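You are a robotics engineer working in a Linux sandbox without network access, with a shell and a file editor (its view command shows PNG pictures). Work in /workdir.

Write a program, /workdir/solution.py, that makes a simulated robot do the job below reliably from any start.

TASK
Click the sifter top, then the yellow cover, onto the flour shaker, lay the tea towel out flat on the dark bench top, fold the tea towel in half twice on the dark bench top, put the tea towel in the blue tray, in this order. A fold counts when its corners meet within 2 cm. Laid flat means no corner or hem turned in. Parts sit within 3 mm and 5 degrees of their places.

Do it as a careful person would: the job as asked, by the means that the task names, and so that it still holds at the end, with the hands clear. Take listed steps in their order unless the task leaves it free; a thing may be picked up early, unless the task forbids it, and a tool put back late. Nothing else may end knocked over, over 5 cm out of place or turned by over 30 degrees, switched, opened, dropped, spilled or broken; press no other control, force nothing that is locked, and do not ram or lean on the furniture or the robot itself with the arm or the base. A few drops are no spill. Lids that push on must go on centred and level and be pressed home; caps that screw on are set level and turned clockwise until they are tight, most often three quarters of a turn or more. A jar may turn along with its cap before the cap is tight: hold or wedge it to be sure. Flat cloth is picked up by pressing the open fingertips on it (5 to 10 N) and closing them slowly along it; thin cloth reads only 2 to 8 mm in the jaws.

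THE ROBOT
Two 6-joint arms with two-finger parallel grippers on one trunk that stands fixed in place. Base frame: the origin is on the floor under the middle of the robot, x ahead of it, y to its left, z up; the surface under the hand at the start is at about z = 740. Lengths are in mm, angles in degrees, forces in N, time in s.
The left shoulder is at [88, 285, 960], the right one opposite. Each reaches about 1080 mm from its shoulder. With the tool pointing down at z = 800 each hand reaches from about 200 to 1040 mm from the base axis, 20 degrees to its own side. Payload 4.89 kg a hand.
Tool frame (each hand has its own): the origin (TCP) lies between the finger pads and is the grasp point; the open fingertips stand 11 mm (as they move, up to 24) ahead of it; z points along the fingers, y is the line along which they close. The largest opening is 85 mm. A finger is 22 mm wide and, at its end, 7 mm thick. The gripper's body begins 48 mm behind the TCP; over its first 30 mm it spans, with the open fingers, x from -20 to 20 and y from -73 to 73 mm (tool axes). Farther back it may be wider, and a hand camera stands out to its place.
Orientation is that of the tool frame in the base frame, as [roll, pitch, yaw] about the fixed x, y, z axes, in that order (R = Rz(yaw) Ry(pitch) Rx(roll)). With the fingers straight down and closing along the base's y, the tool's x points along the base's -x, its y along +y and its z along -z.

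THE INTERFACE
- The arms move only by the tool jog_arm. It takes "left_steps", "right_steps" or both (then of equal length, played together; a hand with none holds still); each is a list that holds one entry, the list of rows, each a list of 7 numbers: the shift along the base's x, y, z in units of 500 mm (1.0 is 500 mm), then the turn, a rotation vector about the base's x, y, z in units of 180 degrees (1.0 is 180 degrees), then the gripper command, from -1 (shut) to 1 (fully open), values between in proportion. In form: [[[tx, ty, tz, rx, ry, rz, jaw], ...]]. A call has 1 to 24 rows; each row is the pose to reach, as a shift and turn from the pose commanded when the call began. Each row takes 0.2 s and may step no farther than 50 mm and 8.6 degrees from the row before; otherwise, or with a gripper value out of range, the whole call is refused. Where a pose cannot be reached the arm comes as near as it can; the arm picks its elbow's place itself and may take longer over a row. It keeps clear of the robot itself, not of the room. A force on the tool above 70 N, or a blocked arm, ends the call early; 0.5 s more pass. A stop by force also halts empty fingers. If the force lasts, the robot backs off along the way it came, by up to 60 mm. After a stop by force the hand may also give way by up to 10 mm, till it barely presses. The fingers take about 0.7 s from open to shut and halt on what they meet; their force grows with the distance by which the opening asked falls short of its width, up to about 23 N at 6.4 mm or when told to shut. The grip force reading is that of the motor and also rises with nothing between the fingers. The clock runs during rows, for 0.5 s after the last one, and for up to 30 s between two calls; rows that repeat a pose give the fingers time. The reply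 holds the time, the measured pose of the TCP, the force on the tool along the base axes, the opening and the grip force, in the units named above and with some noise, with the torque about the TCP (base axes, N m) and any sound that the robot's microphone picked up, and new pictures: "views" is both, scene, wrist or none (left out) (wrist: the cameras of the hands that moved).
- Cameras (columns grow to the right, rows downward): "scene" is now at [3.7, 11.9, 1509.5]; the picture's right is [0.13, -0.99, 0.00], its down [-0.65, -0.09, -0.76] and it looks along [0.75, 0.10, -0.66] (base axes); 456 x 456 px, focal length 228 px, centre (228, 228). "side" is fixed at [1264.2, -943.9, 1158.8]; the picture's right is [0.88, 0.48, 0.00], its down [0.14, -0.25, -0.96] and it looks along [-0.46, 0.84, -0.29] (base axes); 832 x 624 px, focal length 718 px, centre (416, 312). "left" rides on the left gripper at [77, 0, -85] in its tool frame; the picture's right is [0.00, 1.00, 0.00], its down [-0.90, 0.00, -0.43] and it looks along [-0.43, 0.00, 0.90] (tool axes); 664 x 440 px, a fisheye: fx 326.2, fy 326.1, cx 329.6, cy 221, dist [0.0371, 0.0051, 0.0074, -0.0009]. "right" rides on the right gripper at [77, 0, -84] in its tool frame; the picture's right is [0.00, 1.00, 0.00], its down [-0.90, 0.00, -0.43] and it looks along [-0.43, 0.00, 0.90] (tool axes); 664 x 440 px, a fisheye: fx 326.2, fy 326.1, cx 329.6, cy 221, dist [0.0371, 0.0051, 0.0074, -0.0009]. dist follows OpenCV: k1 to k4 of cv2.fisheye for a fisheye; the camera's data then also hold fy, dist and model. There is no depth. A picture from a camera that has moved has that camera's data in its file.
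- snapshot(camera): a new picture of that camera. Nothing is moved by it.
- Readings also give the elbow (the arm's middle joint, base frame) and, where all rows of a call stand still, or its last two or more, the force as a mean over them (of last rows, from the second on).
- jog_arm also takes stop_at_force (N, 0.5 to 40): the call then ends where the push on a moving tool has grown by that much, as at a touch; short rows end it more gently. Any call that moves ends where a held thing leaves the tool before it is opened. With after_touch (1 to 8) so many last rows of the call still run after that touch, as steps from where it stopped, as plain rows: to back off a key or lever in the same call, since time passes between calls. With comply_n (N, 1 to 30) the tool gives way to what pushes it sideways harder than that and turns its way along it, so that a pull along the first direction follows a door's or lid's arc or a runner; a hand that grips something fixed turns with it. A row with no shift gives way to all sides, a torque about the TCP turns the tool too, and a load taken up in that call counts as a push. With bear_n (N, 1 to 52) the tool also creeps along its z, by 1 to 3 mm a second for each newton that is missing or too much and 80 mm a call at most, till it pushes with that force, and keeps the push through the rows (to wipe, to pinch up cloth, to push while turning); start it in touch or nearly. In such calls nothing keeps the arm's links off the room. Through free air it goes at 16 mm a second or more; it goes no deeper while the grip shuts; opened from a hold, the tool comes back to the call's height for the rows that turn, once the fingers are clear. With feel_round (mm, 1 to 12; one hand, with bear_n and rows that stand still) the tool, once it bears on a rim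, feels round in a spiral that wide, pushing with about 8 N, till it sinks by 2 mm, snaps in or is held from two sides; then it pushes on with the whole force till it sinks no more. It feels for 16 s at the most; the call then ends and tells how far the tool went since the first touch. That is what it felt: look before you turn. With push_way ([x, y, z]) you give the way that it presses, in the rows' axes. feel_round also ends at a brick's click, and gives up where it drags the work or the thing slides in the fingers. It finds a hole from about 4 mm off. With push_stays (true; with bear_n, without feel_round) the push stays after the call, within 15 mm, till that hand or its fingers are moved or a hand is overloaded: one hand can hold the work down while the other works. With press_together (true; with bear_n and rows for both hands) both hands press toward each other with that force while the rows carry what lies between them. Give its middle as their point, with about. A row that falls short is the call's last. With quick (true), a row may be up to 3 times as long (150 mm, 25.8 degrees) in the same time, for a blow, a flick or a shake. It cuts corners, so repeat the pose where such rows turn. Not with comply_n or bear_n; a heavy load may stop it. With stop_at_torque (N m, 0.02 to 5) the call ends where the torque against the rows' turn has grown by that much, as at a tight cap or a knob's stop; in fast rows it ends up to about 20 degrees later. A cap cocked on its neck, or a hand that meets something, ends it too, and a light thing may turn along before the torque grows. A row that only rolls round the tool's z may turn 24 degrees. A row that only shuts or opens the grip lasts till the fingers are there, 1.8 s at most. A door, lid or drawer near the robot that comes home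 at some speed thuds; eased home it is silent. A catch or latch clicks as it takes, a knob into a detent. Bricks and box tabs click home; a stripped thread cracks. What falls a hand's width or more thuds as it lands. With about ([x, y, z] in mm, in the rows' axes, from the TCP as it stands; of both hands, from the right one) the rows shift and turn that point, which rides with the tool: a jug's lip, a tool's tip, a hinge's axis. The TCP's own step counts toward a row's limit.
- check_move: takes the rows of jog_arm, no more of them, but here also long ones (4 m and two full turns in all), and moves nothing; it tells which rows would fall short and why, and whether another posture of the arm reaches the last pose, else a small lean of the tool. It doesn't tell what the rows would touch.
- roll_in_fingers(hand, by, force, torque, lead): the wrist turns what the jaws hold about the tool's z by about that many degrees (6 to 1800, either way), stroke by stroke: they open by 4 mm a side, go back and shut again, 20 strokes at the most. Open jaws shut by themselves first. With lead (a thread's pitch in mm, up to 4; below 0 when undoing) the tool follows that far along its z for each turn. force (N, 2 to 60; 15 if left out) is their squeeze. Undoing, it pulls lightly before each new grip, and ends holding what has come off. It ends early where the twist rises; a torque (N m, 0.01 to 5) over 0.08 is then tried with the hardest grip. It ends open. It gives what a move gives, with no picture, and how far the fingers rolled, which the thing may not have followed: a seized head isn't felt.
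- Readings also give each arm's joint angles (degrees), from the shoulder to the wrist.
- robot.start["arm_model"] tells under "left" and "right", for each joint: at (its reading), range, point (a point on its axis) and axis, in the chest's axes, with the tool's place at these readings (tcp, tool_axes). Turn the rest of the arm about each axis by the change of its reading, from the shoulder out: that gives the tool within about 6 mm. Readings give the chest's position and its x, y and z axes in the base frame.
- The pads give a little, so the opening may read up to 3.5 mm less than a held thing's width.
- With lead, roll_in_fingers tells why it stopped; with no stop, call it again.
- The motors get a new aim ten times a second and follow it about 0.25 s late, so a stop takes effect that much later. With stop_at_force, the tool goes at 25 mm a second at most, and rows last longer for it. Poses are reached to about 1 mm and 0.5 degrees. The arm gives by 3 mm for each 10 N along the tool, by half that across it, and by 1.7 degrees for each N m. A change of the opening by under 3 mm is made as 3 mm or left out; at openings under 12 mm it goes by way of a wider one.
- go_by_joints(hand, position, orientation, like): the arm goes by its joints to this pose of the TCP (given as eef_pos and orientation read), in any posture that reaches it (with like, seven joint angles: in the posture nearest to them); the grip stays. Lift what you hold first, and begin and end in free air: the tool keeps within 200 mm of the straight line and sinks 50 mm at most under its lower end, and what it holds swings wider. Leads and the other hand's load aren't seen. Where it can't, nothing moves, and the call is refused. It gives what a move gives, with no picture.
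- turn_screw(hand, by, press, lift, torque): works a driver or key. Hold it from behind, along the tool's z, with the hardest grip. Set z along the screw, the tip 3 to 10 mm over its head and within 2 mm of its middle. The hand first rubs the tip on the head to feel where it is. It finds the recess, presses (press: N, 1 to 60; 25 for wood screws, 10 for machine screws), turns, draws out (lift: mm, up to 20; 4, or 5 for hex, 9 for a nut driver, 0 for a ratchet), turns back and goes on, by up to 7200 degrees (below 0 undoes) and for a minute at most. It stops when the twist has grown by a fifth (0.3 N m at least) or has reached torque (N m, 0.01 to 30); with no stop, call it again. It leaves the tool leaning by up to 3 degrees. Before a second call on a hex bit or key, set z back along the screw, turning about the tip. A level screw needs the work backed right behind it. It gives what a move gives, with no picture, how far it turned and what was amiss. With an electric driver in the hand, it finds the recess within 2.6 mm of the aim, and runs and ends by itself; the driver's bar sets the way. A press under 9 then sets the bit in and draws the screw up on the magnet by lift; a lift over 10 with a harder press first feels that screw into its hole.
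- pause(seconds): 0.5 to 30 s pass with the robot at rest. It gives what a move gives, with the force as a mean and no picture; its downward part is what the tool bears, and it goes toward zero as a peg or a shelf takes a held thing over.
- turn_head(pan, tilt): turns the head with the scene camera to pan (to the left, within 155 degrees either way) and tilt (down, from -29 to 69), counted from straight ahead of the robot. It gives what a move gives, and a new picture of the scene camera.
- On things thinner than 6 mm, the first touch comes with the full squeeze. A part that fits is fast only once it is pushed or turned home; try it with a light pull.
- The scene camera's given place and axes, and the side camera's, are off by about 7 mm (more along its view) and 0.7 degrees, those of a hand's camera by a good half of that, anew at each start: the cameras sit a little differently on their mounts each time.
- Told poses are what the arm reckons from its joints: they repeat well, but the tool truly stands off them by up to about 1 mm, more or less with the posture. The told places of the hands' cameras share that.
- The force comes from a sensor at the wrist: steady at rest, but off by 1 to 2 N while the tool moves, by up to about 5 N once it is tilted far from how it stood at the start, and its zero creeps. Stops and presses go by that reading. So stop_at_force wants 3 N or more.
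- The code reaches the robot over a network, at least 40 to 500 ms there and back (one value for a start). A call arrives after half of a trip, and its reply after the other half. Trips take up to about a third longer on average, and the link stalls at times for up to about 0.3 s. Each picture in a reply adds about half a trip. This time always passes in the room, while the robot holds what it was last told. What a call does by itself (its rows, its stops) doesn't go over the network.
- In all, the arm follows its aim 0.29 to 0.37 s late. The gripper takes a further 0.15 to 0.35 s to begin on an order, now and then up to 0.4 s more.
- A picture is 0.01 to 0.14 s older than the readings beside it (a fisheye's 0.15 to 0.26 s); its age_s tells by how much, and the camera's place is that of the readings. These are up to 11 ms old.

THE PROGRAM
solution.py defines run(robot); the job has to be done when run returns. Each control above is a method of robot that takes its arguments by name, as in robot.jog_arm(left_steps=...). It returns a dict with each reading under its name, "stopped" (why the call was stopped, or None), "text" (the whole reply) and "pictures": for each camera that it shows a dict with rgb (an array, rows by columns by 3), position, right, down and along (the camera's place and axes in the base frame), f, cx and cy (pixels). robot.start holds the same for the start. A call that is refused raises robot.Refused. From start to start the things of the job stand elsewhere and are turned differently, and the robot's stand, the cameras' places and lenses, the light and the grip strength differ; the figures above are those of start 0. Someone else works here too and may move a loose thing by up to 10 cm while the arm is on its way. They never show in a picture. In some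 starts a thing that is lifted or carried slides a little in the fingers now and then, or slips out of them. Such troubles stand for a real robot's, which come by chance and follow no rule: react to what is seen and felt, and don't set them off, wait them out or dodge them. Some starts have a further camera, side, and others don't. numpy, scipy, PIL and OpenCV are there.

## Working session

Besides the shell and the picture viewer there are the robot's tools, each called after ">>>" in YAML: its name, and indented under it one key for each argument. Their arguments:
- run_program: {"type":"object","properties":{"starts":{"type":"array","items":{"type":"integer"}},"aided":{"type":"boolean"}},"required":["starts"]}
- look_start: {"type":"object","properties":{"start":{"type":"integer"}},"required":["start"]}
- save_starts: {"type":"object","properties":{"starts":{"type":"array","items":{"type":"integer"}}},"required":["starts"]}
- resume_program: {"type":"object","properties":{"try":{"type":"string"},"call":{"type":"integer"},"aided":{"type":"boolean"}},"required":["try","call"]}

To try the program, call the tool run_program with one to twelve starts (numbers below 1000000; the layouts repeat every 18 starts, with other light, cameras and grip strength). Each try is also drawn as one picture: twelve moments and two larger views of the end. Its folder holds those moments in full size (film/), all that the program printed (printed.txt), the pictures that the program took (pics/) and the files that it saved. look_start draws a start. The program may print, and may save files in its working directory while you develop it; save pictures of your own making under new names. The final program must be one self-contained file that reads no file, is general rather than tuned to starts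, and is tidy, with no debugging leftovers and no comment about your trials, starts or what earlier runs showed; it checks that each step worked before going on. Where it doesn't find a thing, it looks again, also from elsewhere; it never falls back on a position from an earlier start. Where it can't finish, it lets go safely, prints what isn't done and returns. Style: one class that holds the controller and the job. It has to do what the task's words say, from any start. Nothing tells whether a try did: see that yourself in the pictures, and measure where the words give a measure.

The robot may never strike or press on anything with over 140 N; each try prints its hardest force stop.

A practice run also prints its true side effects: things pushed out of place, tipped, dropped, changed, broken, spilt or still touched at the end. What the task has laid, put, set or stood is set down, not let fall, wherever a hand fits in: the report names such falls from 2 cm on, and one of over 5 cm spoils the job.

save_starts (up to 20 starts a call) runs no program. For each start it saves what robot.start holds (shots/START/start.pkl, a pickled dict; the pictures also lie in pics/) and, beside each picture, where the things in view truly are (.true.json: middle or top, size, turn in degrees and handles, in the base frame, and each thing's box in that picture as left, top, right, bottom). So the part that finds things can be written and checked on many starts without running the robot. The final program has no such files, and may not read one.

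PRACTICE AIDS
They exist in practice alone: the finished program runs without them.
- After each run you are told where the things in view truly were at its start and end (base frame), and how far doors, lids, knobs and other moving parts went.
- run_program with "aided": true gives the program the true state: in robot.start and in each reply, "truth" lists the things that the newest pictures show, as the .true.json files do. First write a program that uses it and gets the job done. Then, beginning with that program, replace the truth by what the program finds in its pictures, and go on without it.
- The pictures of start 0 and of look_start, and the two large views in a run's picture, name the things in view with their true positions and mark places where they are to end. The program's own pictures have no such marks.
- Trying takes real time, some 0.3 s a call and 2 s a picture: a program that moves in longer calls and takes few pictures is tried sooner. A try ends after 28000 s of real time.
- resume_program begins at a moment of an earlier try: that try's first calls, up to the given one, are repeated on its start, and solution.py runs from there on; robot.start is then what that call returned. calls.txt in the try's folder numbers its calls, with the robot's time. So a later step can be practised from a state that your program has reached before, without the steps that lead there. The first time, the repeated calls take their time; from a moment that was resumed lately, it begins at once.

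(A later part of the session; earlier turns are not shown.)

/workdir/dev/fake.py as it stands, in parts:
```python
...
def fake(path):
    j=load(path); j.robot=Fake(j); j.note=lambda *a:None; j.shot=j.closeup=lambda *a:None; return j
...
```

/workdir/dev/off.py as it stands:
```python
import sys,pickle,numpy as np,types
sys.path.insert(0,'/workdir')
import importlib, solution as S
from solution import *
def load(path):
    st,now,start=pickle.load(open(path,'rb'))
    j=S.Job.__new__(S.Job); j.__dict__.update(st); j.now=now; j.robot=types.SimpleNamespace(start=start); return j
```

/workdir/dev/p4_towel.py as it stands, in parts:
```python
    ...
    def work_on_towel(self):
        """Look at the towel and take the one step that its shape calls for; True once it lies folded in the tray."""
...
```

```bash
cd /workdir/dev; ls ../runs/071_start115/*.pkl | xargs -n1 basename | tr '\n' ' '; cat > t3.py <<'EOF'
import glob
from fake import *
R='/workdir/runs/071_start115/'
def P(n): return pickle.load(open(glob.glob(R+'%03d_*.pkl'%n)[0],'rb'))
for look,pair in ((3,(8,9)),(47,(52,53)),(78,(83,84))):
    j=fake('/workdir/runs/070_start115/cp_stage3.pkl'); j.__dict__.update({k:v for k,v in P(look)['state'].items() if k not in('aim','jaw','held')})
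    pics=[P(n)['pic'] for n in (look,*pair)]
    def picture(h):
        p=pics.pop(0); assert p['hand']==h; return p
    j.picture=picture
    j.work_on_towel(); print(look,j.last_step,j.folds,len(pics))
EOF
python3 t3.py
```

```text
003_l_look_at_towel.pkl 005_r_raised_corners.pkl 006_l_raised_corners.pkl 008_r_raised_corners.pkl 009_l_raised_corners.pkl 022_l_look_at_towel.pkl 039_l_look_at_towel.pkl 047_l_look_at_towel.pkl 049_r_raised_corners.pkl 050_l_raised_corners.pkl 052_r_raised_corners.pkl 053_l_raised_corners.pkl 070_l_look_at_towel.pkl 078_l_look_at_towel.pkl 080_r_raised_corners.pkl 081_l_raised_corners.pkl 083_r_raised_corners.pkl 084_l_raised_corners.pkl 101_l_look_at_towel.pkl 109_l_look_at_towel.pkl 111_r_raised_corners.pkl 112_l_raised_corners.pkl 114_r_raised_corners.pkl 115_l_raised_corners.pkl 131_l_look_at_towel.pkl 139_l_look_at_towel.pkl 153_l_look_at_towel.pkl cp_flat.pkl 3 turned None 0
47 None 0 0
78 None 0 0
```

>>> run_program:
  starts: [200,201,202,203,204,205,206,207,208,209,210,211]
  aided: false

```text
start 200: the program ran to its end; ended at 686 s after 314 calls; force stops 0; side effects: none; picture: runs/072_start200/film.png
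truly, at the start (base frame, mm): flour shaker middle [834.0, 428.0, 784.0], turned 172.0 degrees; sifter top middle [637.0, 635.0, 751.0], turned 76.0 degrees; shaker cover middle [740.0, 408.0, 747.0], turned -52.0 degrees; tea towel middle [920.0, 249.0, 762.0], its own corners [[906.0, 372.0, 743.0], [867.0, 278.0, 741.0], [1002.0, 139.0, 741.0], [894.0, 172.0, 769.0]], 17% lying open; dark bench top top [885.0, 200.0, 740.0], turned -90.0 degrees; linen tray top [780.0, -145.0, 744.0], turned -90.0 degrees; blue tray middle [780.0, -145.0, 755.0], turned -90.0 degrees
truly, at the end (base frame, mm): flour shaker middle [833.0, 428.0, 784.0], turned 172.0 degrees; sifter top middle [833.0, 428.0, 831.0], turned 75.0 degrees; shaker cover middle [833.0, 428.0, 841.0], turned -48.0 degrees; tea towel middle [776.0, -150.0, 748.0], its own corners [[673.0, -226.0, 745.0], [672.0, -224.0, 750.0], [671.0, -222.0, 751.0], [672.0, -223.0, 755.0]], 26% lying open; dark bench top top [885.0, 200.0, 740.0], turned -90.0 degrees; linen tray top [780.0, -145.0, 744.0], turned -90.0 degrees; blue tray middle [780.0, -145.0, 755.0], turned -90.0 degrees
Done.

start 201: the program ran to its end; ended at 434 s after 193 calls; force stops 0; side effects: none; picture: runs/072_start201/film.png
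truly, at the start (base frame, mm): flour shaker middle [643.0, 507.0, 784.0], turned -159.0 degrees; sifter top middle [865.0, 368.0, 751.0], turned -104.0 degrees; shaker cover middle [733.0, 479.0, 747.0], turned 155.0 degrees; tea towel middle [923.0, 84.0, 762.0], its own corners [[899.0, 213.0, 743.0], [865.0, 108.0, 741.0], [1016.0, -30.0, 744.0], [959.0, 55.0, 755.0]], 19% lying open; dark bench top top [885.0, 100.0, 740.0], turned -90.0 degrees; linen tray top [780.0, -245.0, 744.0], turned -90.0 degrees; blue tray middle [780.0, -245.0, 755.0], turned -90.0 degrees
truly, at the end (base frame, mm): flour shaker middle [642.0, 512.0, 784.0], turned -158.0 degrees; sifter top middle [642.0, 512.0, 831.0], turned -102.0 degrees; shaker cover middle [642.0, 512.0, 841.0], turned 156.0 degrees; tea towel middle [774.0, -250.0, 748.0], its own corners [[670.0, -326.0, 745.0], [673.0, -326.0, 747.0], [667.0, -320.0, 747.0], [671.0, -326.0, 752.0]], 26% lying open; dark bench top top [885.0, 100.0, 740.0], turned -90.0 degrees; linen tray top [780.0, -245.0, 744.0], turned -90.0 degrees; blue tray middle [780.0, -245.0, 755.0], turned -90.0 degrees
Done.

start 202: the program ran to its end; ended at 1223 s after 519 calls; force stops 0; side effects: none; picture: runs/072_start202/film.png
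truly, at the start (base frame, mm): flour shaker middle [917.0, 555.0, 784.0], turned 132.0 degrees; sifter top middle [867.0, 379.0, 751.0], turned 164.0 degrees; shaker cover middle [649.0, 433.0, 747.0], turned -78.0 degrees; tea towel middle [885.0, 186.0, 762.0], its own corners [[887.0, 308.0, 741.0], [835.0, 232.0, 741.0], [954.0, 75.0, 741.0], [844.0, 107.0, 768.0]], 17% lying open; dark bench top top [885.0, 150.0, 740.0], turned -90.0 degrees; linen tray top [780.0, -195.0, 744.0], turned -90.0 degrees
truly, at the end (base frame, mm): flour shaker middle [918.0, 554.0, 784.0], turned 133.0 degrees; sifter top middle [918.0, 554.0, 831.0], turned 167.0 degrees; shaker cover middle [918.0, 554.0, 841.0], turned -78.0 degrees; tea towel middle [782.0, -206.0, 752.0], its own corners [[663.0, -266.0, 748.0], [664.0, -272.0, 745.0], [671.0, -270.0, 750.0], [673.0, -241.0, 750.0]], 26% lying open; dark bench top top [885.0, 150.0, 740.0], turned -90.0 degrees; linen tray top [780.0, -195.0, 744.0], turned -90.0 degrees; blue tray middle [780.0, -195.0, 755.0], turned -90.0 degrees
Trying again: the jaws caught no cloth
Done.

start 203: the program ran to its end; ended at 606 s after 289 calls; force stops 0; side effects: none; picture: runs/072_start203/film.png
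truly, at the start (base frame, mm): flour shaker middle [767.0, 395.0, 784.0], turned -124.0 degrees; sifter top middle [719.0, 564.0, 751.0], turned -1.0 degrees; shaker cover middle [632.0, 406.0, 747.0], turned -40.0 degrees; tea towel middle [910.0, 92.0, 760.0], its own corners [[812.0, 184.0, 741.0], [838.0, 86.0, 741.0], [1047.0, 33.0, 741.0], [901.0, 28.0, 750.0]], 20% lying open; dark bench top top [885.0, 100.0, 740.0], turned -90.0 degrees; linen tray top [780.0, -245.0, 744.0], turned -90.0 degrees
truly, at the end (base frame, mm): flour shaker middle [924.0, 583.0, 768.0], turned -89.0 degrees; sifter top middle [950.0, 623.0, 770.0], turned -33.0 degrees; shaker cover middle [956.0, 631.0, 770.0], turned -34.0 degrees; tea towel middle [775.0, -249.0, 748.0], its own corners [[669.0, -322.0, 745.0], [669.0, -323.0, 746.0], [669.0, -323.0, 748.0], [675.0, -326.0, 749.0]], 27% lying open; dark bench top top [885.0, 100.0, 740.0], turned -90.0 degrees; linen tray top [780.0, -245.0, 744.0], turned -90.0 degrees; blue tray middle [780.0, -245.0, 755.0], turned -90.0 degrees
Trying again: the shaker is not to be seen
Trying again: the shaker is not to be seen
Trying again: the shaker is not to be seen
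Not done: stand the shaker back

start 204: the program ran to its end; ended at 587 s after 246 calls; force stops 0; side effects: none; picture: runs/072_start204/film.png
truly, at the start (base frame, mm): flour shaker middle [741.0, 393.0, 784.0], turned 171.0 degrees; sifter top middle [726.0, 623.0, 751.0], turned -108.0 degrees; shaker cover middle [849.0, 520.0, 747.0], turned 50.0 degrees; tea towel middle [906.0, 264.0, 761.0], its own corners [[845.0, 385.0, 741.0], [844.0, 277.0, 741.0], [1022.0, 196.0, 741.0], [878.0, 199.0, 760.0]], 19% lying open; dark bench top top [885.0, 200.0, 740.0], turned -90.0 degrees; linen tray top [780.0, -145.0, 744.0], turned -90.0 degrees
truly, at the end (base frame, mm): flour shaker middle [744.0, 392.0, 784.0], turned 172.0 degrees; sifter top middle [744.0, 392.0, 831.0], turned -107.0 degrees; shaker cover middle [744.0, 392.0, 841.0], turned 51.0 degrees; tea towel middle [772.0, -149.0, 748.0], its own corners [[669.0, -221.0, 753.0], [665.0, -219.0, 753.0], [668.0, -222.0, 751.0], [667.0, -221.0, 745.0]], 27% lying open; dark bench top top [885.0, 200.0, 740.0], turned -90.0 degrees; linen tray top [780.0, -145.0, 744.0], turned -90.0 degrees; blue tray middle [780.0, -145.0, 755.0], turned -90.0 degrees
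Done.

start 205: the program ran to its end; ended at 791 s after 354 calls; force stops 0; side effects: none; picture: runs/072_start205/film.png
truly, at the start (base frame, mm): flour shaker middle [921.0, 410.0, 784.0], turned 164.0 degrees; sifter top middle [775.0, 505.0, 751.0], turned 6.0 degrees; shaker cover middle [672.0, 404.0, 747.0], turned -39.0 degrees; tea towel middle [890.0, 153.0, 762.0], its own corners [[881.0, 279.0, 743.0], [835.0, 191.0, 741.0], [973.0, 38.0, 759.0], [909.0, 105.0, 749.0]], 20% lying open; dark bench top top [885.0, 100.0, 740.0], turned -90.0 degrees; linen tray top [780.0, -245.0, 744.0], turned -90.0 degrees; blue tray middle [780.0, -245.0, 755.0], turned -90.0 degrees
truly, at the end (base frame, mm): flour shaker middle [921.0, 409.0, 784.0], turned 164.0 degrees; sifter top middle [921.0, 409.0, 831.0], turned 7.0 degrees; shaker cover middle [921.0, 409.0, 841.0], turned -39.0 degrees; tea towel middle [776.0, -246.0, 748.0], its own corners [[666.0, -316.0, 752.0], [674.0, -320.0, 754.0], [675.0, -321.0, 745.0], [671.0, -321.0, 752.0]], 26% lying open; dark bench top top [885.0, 100.0, 740.0], turned -90.0 degrees; linen tray top [780.0, -245.0, 744.0], turned -90.0 degrees; blue tray middle [780.0, -245.0, 755.0], turned -90.0 degrees
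Done.

start 206: the program ran to its end; ended at 837 s after 330 calls; force stops 0; side effects: none; picture: runs/072_start206/film.png
truly, at the start (base frame, mm): flour shaker middle [740.0, 505.0, 784.0], turned -53.0 degrees; sifter top middle [847.0, 653.0, 751.0], turned -52.0 degrees; shaker cover middle [726.0, 636.0, 747.0], turned -70.0 degrees; tea towel middle [880.0, 198.0, 762.0], its own corners [[869.0, 319.0, 741.0], [824.0, 225.0, 741.0], [948.0, 86.0, 741.0], [873.0, 159.0, 779.0]], 19% lying open; linen tray top [780.0, -145.0, 744.0], turned -90.0 degrees; blue tray middle [780.0, -145.0, 755.0], turned -90.0 degrees
truly, at the end (base frame, mm): flour shaker middle [741.0, 508.0, 784.0], turned -55.0 degrees; sifter top middle [741.0, 508.0, 831.0], turned -54.0 degrees; shaker cover middle [741.0, 508.0, 841.0], turned -70.0 degrees; tea towel middle [774.0, -150.0, 748.0], its own corners [[671.0, -225.0, 752.0], [672.0, -221.0, 749.0], [669.0, -226.0, 747.0], [669.0, -228.0, 745.0]], 27% lying open; dark bench top top [885.0, 200.0, 740.0], turned -90.0 degrees; linen tray top [780.0, -151.0, 744.0], turned -92.0 degrees; blue tray middle [780.0, -151.0, 755.0], turned -92.0 degrees
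Done.

start 207: the program ran to its end; ended at 775 s after 325 calls; force stops 0; side effects: none; picture: runs/072_start207/film.png
truly, at the start (base frame, mm): flour shaker middle [853.0, 474.0, 784.0], turned 178.0 degrees; sifter top middle [680.0, 530.0, 751.0], turned -69.0 degrees; shaker cover middle [701.0, 247.0, 747.0], turned 78.0 degrees; tea towel middle [860.0, 67.0, 761.0], its own corners [[828.0, 194.0, 741.0], [804.0, 98.0, 741.0], [955.0, -36.0, 754.0], [839.0, 29.0, 776.0]], 18% lying open; dark bench top top [885.0, 100.0, 740.0], turned -90.0 degrees; linen tray top [780.0, -245.0, 744.0], turned -90.0 degrees; blue tray middle [780.0, -245.0, 755.0], turned -90.0 degrees
truly, at the end (base frame, mm): flour shaker middle [855.0, 475.0, 784.0], turned 178.0 degrees; sifter top middle [855.0, 475.0, 831.0], turned -69.0 degrees; shaker cover middle [855.0, 475.0, 841.0], turned 78.0 degrees; tea towel middle [778.0, -250.0, 749.0], its own corners [[674.0, -322.0, 756.0], [681.0, -324.0, 760.0], [670.0, -327.0, 745.0], [670.0, -319.0, 748.0]], 25% lying open; dark bench top top [885.0, 100.0, 740.0], turned -90.0 degrees; linen tray top [780.0, -245.0, 744.0], turned -90.0 degrees; blue tray middle [780.0, -245.0, 755.0], turned -90.0 degrees
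Trying again: the left hand lost its load
Trying again: the left hand lost its load
Done.

start 208: the program ran to its end; ended at 2604 s after 1009 calls; force stops 0; side effects: none; picture: runs/072_start208/film.png
truly, at the start (base frame, mm): flour shaker middle [792.0, 510.0, 784.0], turned 47.0 degrees; sifter top middle [760.0, 381.0, 751.0], turned 56.0 degrees; shaker cover middle [764.0, 614.0, 747.0], turned 111.0 degrees; tea towel middle [884.0, 168.0, 760.0], its own corners [[858.0, 278.0, 741.0], [831.0, 192.0, 741.0], [988.0, 59.0, 741.0], [870.0, 111.0, 766.0]], 18% lying open; dark bench top top [885.0, 100.0, 740.0], turned -90.0 degrees; linen tray top [780.0, -245.0, 744.0], turned -90.0 degrees; blue tray middle [780.0, -245.0, 755.0], turned -90.0 degrees
truly, at the end (base frame, mm): flour shaker middle [925.0, 573.0, 784.0], turned 48.0 degrees; sifter top middle [925.0, 573.0, 831.0], turned 57.0 degrees; shaker cover middle [925.0, 573.0, 841.0], turned 106.0 degrees; tea towel middle [718.0, 148.0, 743.0], its own corners [[611.0, -69.0, 741.0], [806.0, -54.0, 741.0], [836.0, 367.0, 741.0], [600.0, 353.0, 741.0]], 81% lying open; dark bench top top [885.0, 100.0, 740.0], turned -90.0 degrees; linen tray top [780.0, -245.0, 744.0], turned -90.0 degrees; blue tray middle [780.0, -245.0, 755.0], turned -90.0 degrees
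Trying again: the jaws caught no cloth
Trying again: the jaws caught no cloth
Trying again: the jaws caught no cloth
Not done: lay out, fold and put away the towel; stand the shaker back

start 209: the program ran to its end; ended at 909 s after 384 calls; force stops 0; side effects: none; picture: runs/072_start209/film.png
truly, at the start (base frame, mm): flour shaker middle [860.0, 530.0, 784.0], turned 53.0 degrees; sifter top middle [685.0, 526.0, 751.0], turned -173.0 degrees; shaker cover middle [678.0, 420.0, 747.0], turned 94.0 degrees; tea towel middle [888.0, 132.0, 760.0], its own corners [[820.0, 231.0, 741.0], [828.0, 141.0, 741.0], [1026.0, 92.0, 741.0], [907.0, 60.0, 770.0]], 19% lying open; linen tray top [780.0, -195.0, 744.0], turned -90.0 degrees; blue tray middle [780.0, -195.0, 755.0], turned -90.0 degrees
truly, at the end (base frame, mm): flour shaker middle [861.0, 531.0, 784.0], turned 53.0 degrees; sifter top middle [861.0, 531.0, 831.0], turned -173.0 degrees; shaker cover middle [861.0, 531.0, 841.0], turned 94.0 degrees; tea towel middle [778.0, -207.0, 748.0], its own corners [[669.0, -279.0, 749.0], [679.0, -286.0, 759.0], [674.0, -277.0, 747.0], [672.0, -275.0, 749.0]], 26% lying open; dark bench top top [885.0, 150.0, 740.0], turned -90.0 degrees; linen tray top [782.0, -202.0, 744.0], turned -92.0 degrees; blue tray middle [782.0, -202.0, 755.0], turned -92.0 degrees
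Done.

start 210: the program ran to its end; ended at 494 s after 236 calls; force stops 0; side effects: none; picture: runs/072_start210/film.png
truly, at the start (base frame, mm): flour shaker middle [890.0, 379.0, 784.0], turned 152.0 degrees; sifter top middle [827.0, 525.0, 751.0], turned -109.0 degrees; shaker cover middle [693.0, 364.0, 747.0], turned 146.0 degrees; tea towel middle [825.0, 143.0, 760.0], its own corners [[795.0, 251.0, 741.0], [774.0, 160.0, 741.0], [936.0, 31.0, 742.0], [824.0, 58.0, 754.0]], 17% lying open; dark bench top top [885.0, 100.0, 740.0], turned -90.0 degrees; linen tray top [780.0, -245.0, 744.0], turned -90.0 degrees; blue tray middle [780.0, -245.0, 755.0], turned -90.0 degrees
truly, at the end (base frame, mm): flour shaker middle [892.0, 379.0, 784.0], turned 158.0 degrees; sifter top middle [892.0, 379.0, 831.0], turned -102.0 degrees; shaker cover middle [892.0, 379.0, 841.0], turned 152.0 degrees; tea towel middle [773.0, -250.0, 748.0], its own corners [[669.0, -325.0, 754.0], [671.0, -320.0, 752.0], [664.0, -322.0, 749.0], [668.0, -325.0, 749.0]], 27% lying open; dark bench top top [885.0, 100.0, 740.0], turned -90.0 degrees; linen tray top [780.0, -245.0, 744.0], turned -90.0 degrees; blue tray middle [780.0, -245.0, 755.0], turned -90.0 degrees
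Done.

start 211: the program ran to its end; ended at 579 s after 255 calls; force stops 0; side effects: none; picture: runs/072_start211/film.png
truly, at the start (base frame, mm): flour shaker middle [899.0, 462.0, 784.0], turned 29.0 degrees; sifter top middle [710.0, 516.0, 751.0], turned -3.0 degrees; shaker cover middle [823.0, 612.0, 747.0], turned -24.0 degrees; tea towel middle [829.0, 247.0, 761.0], its own corners [[829.0, 364.0, 741.0], [812.0, 261.0, 741.0], [906.0, 131.0, 741.0], [835.0, 216.0, 780.0]], 18% lying open; dark bench top top [885.0, 150.0, 740.0], turned -90.0 degrees; linen tray top [780.0, -195.0, 744.0], turned -90.0 degrees; blue tray middle [780.0, -195.0, 755.0], turned -90.0 degrees
truly, at the end (base frame, mm): flour shaker middle [900.0, 461.0, 784.0], turned 29.0 degrees; sifter top middle [900.0, 461.0, 831.0], turned -11.0 degrees; shaker cover middle [900.0, 461.0, 841.0], turned -22.0 degrees; tea towel middle [772.0, -199.0, 747.0], its own corners [[665.0, -272.0, 747.0], [665.0, -275.0, 745.0], [672.0, -274.0, 750.0], [669.0, -272.0, 749.0]], 27% lying open; dark bench top top [885.0, 150.0, 740.0], turned -90.0 degrees; linen tray top [780.0, -195.0, 744.0], turned -90.0 degrees; blue tray middle [780.0, -195.0, 755.0], turned -90.0 degrees
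Trying again: the left hand lost its load
Done.
```

```bash
cp /workdir/solution.py /workdir/dev/final_072.py
```

```text
(no output)
```

```bash
cd /workdir; cmp solution.py runs/072_start203/solution.py && echo same; ls runs/072_start203 runs/072_start203/film; ls runs/072_start203/pics | grep png | tr '\n' ' '; echo; sed -n 55,75p runs/072_start203/calls.txt | cut -c1-200; ls runs/072_start202/pics | grep png | tail -14 | tr '\n' ' '; echo; ls runs/072_start208/pics | grep -c png
```

```text
same
runs/072_start203:
calls.txt
film
film.png
pics
printed.txt
solution.py

runs/072_start203/film:
00_0s.png
01_29s.png
02_61s.png
03_87s.png
04_114s.png
05_144s.png
06_201s.png
07_251s.png
08_311s.png
09_393s.png
10_517s.png
11_606s.png
000_left.png 000_right.png 000_scene.png 000_side.png 002_left.png 003_right.png 006_left.png 007_right.png 009_left.png 012_left.png 014_left.png 021_left.png 035_left.png 037_left.png 044_left.png 057_left.png 060_left.png 062_left.png 074_left.png 089_right.png 110_left.png 132_left.png 135_left.png 158_left.png 161_left.png 179_left.png 198_left.png 207_left.png 209_right.png 210_left.png 226_left.png 233_right.png 244_right.png 250_left.png 251_right.png 258_right.png 270_right.png 272_left.png 274_left.png 276_left.png 278_left.png 280_left.png 282_left.png 284_left.png 287_left.png 289_left.png 295_left.png 297_left.png 299_left.png 301_left.png 303_left.png 305_left.png 307_left.png 310_left.png 316_left.png 318_left.png 320_left.png 322_left.png 324_left.png 326_left.png 328_left.png 330_left.png 
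55 96.4 s jog_arm
56 97.7 s jog_arm
57 99.1 s jog_arm
58 102.7 s jog_arm
59 102.9 s snapshot
60 106.6 s jog_arm
61 108.0 s jog_arm
62 109.6 s jog_arm
63 113.8 s jog_arm
64 115.7 s jog_arm
65 116.9 s jog_arm
66 121.1 s jog_arm
67 126.8 s jog_arm
68 127.8 s jog_arm
69 130.8 s jog_arm
70 131.0 s snapshot
71 134.2 s jog_arm
72 135.6 s jog_arm
73 137.2 s jog_arm
74 140.6 s jog_arm
75 142.4 s jog_arm
447_left.png 464_left.png 472_left.png 482_left.png 496_left.png 513_left.png 521_left.png 536_left.png 542_right.png 552_right.png 559_left.png 560_right.png 566_right.png 577_right.png 
100
```

View /workdir/runs/072_start203/film.png

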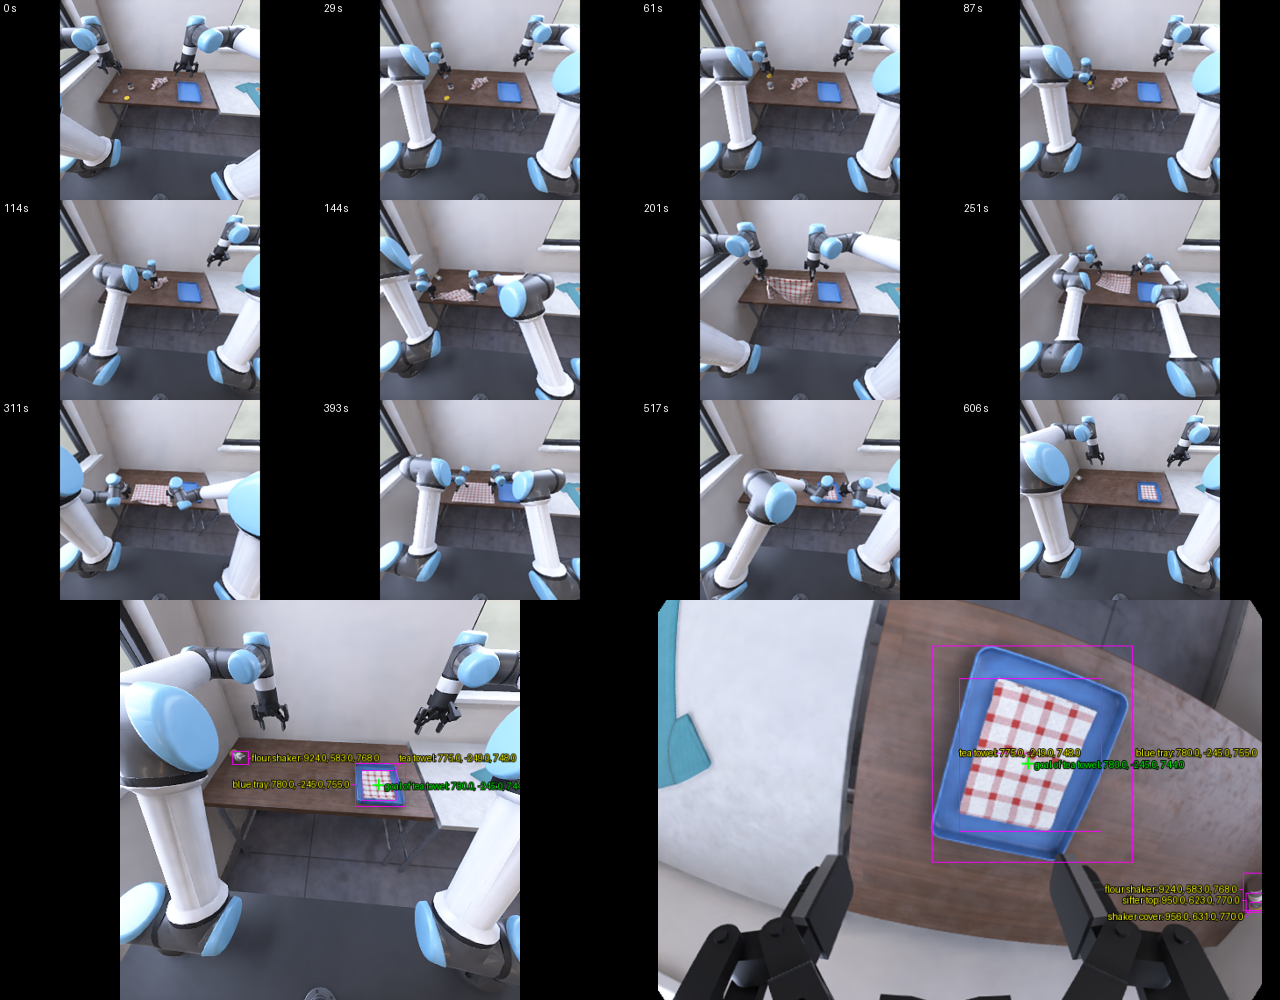

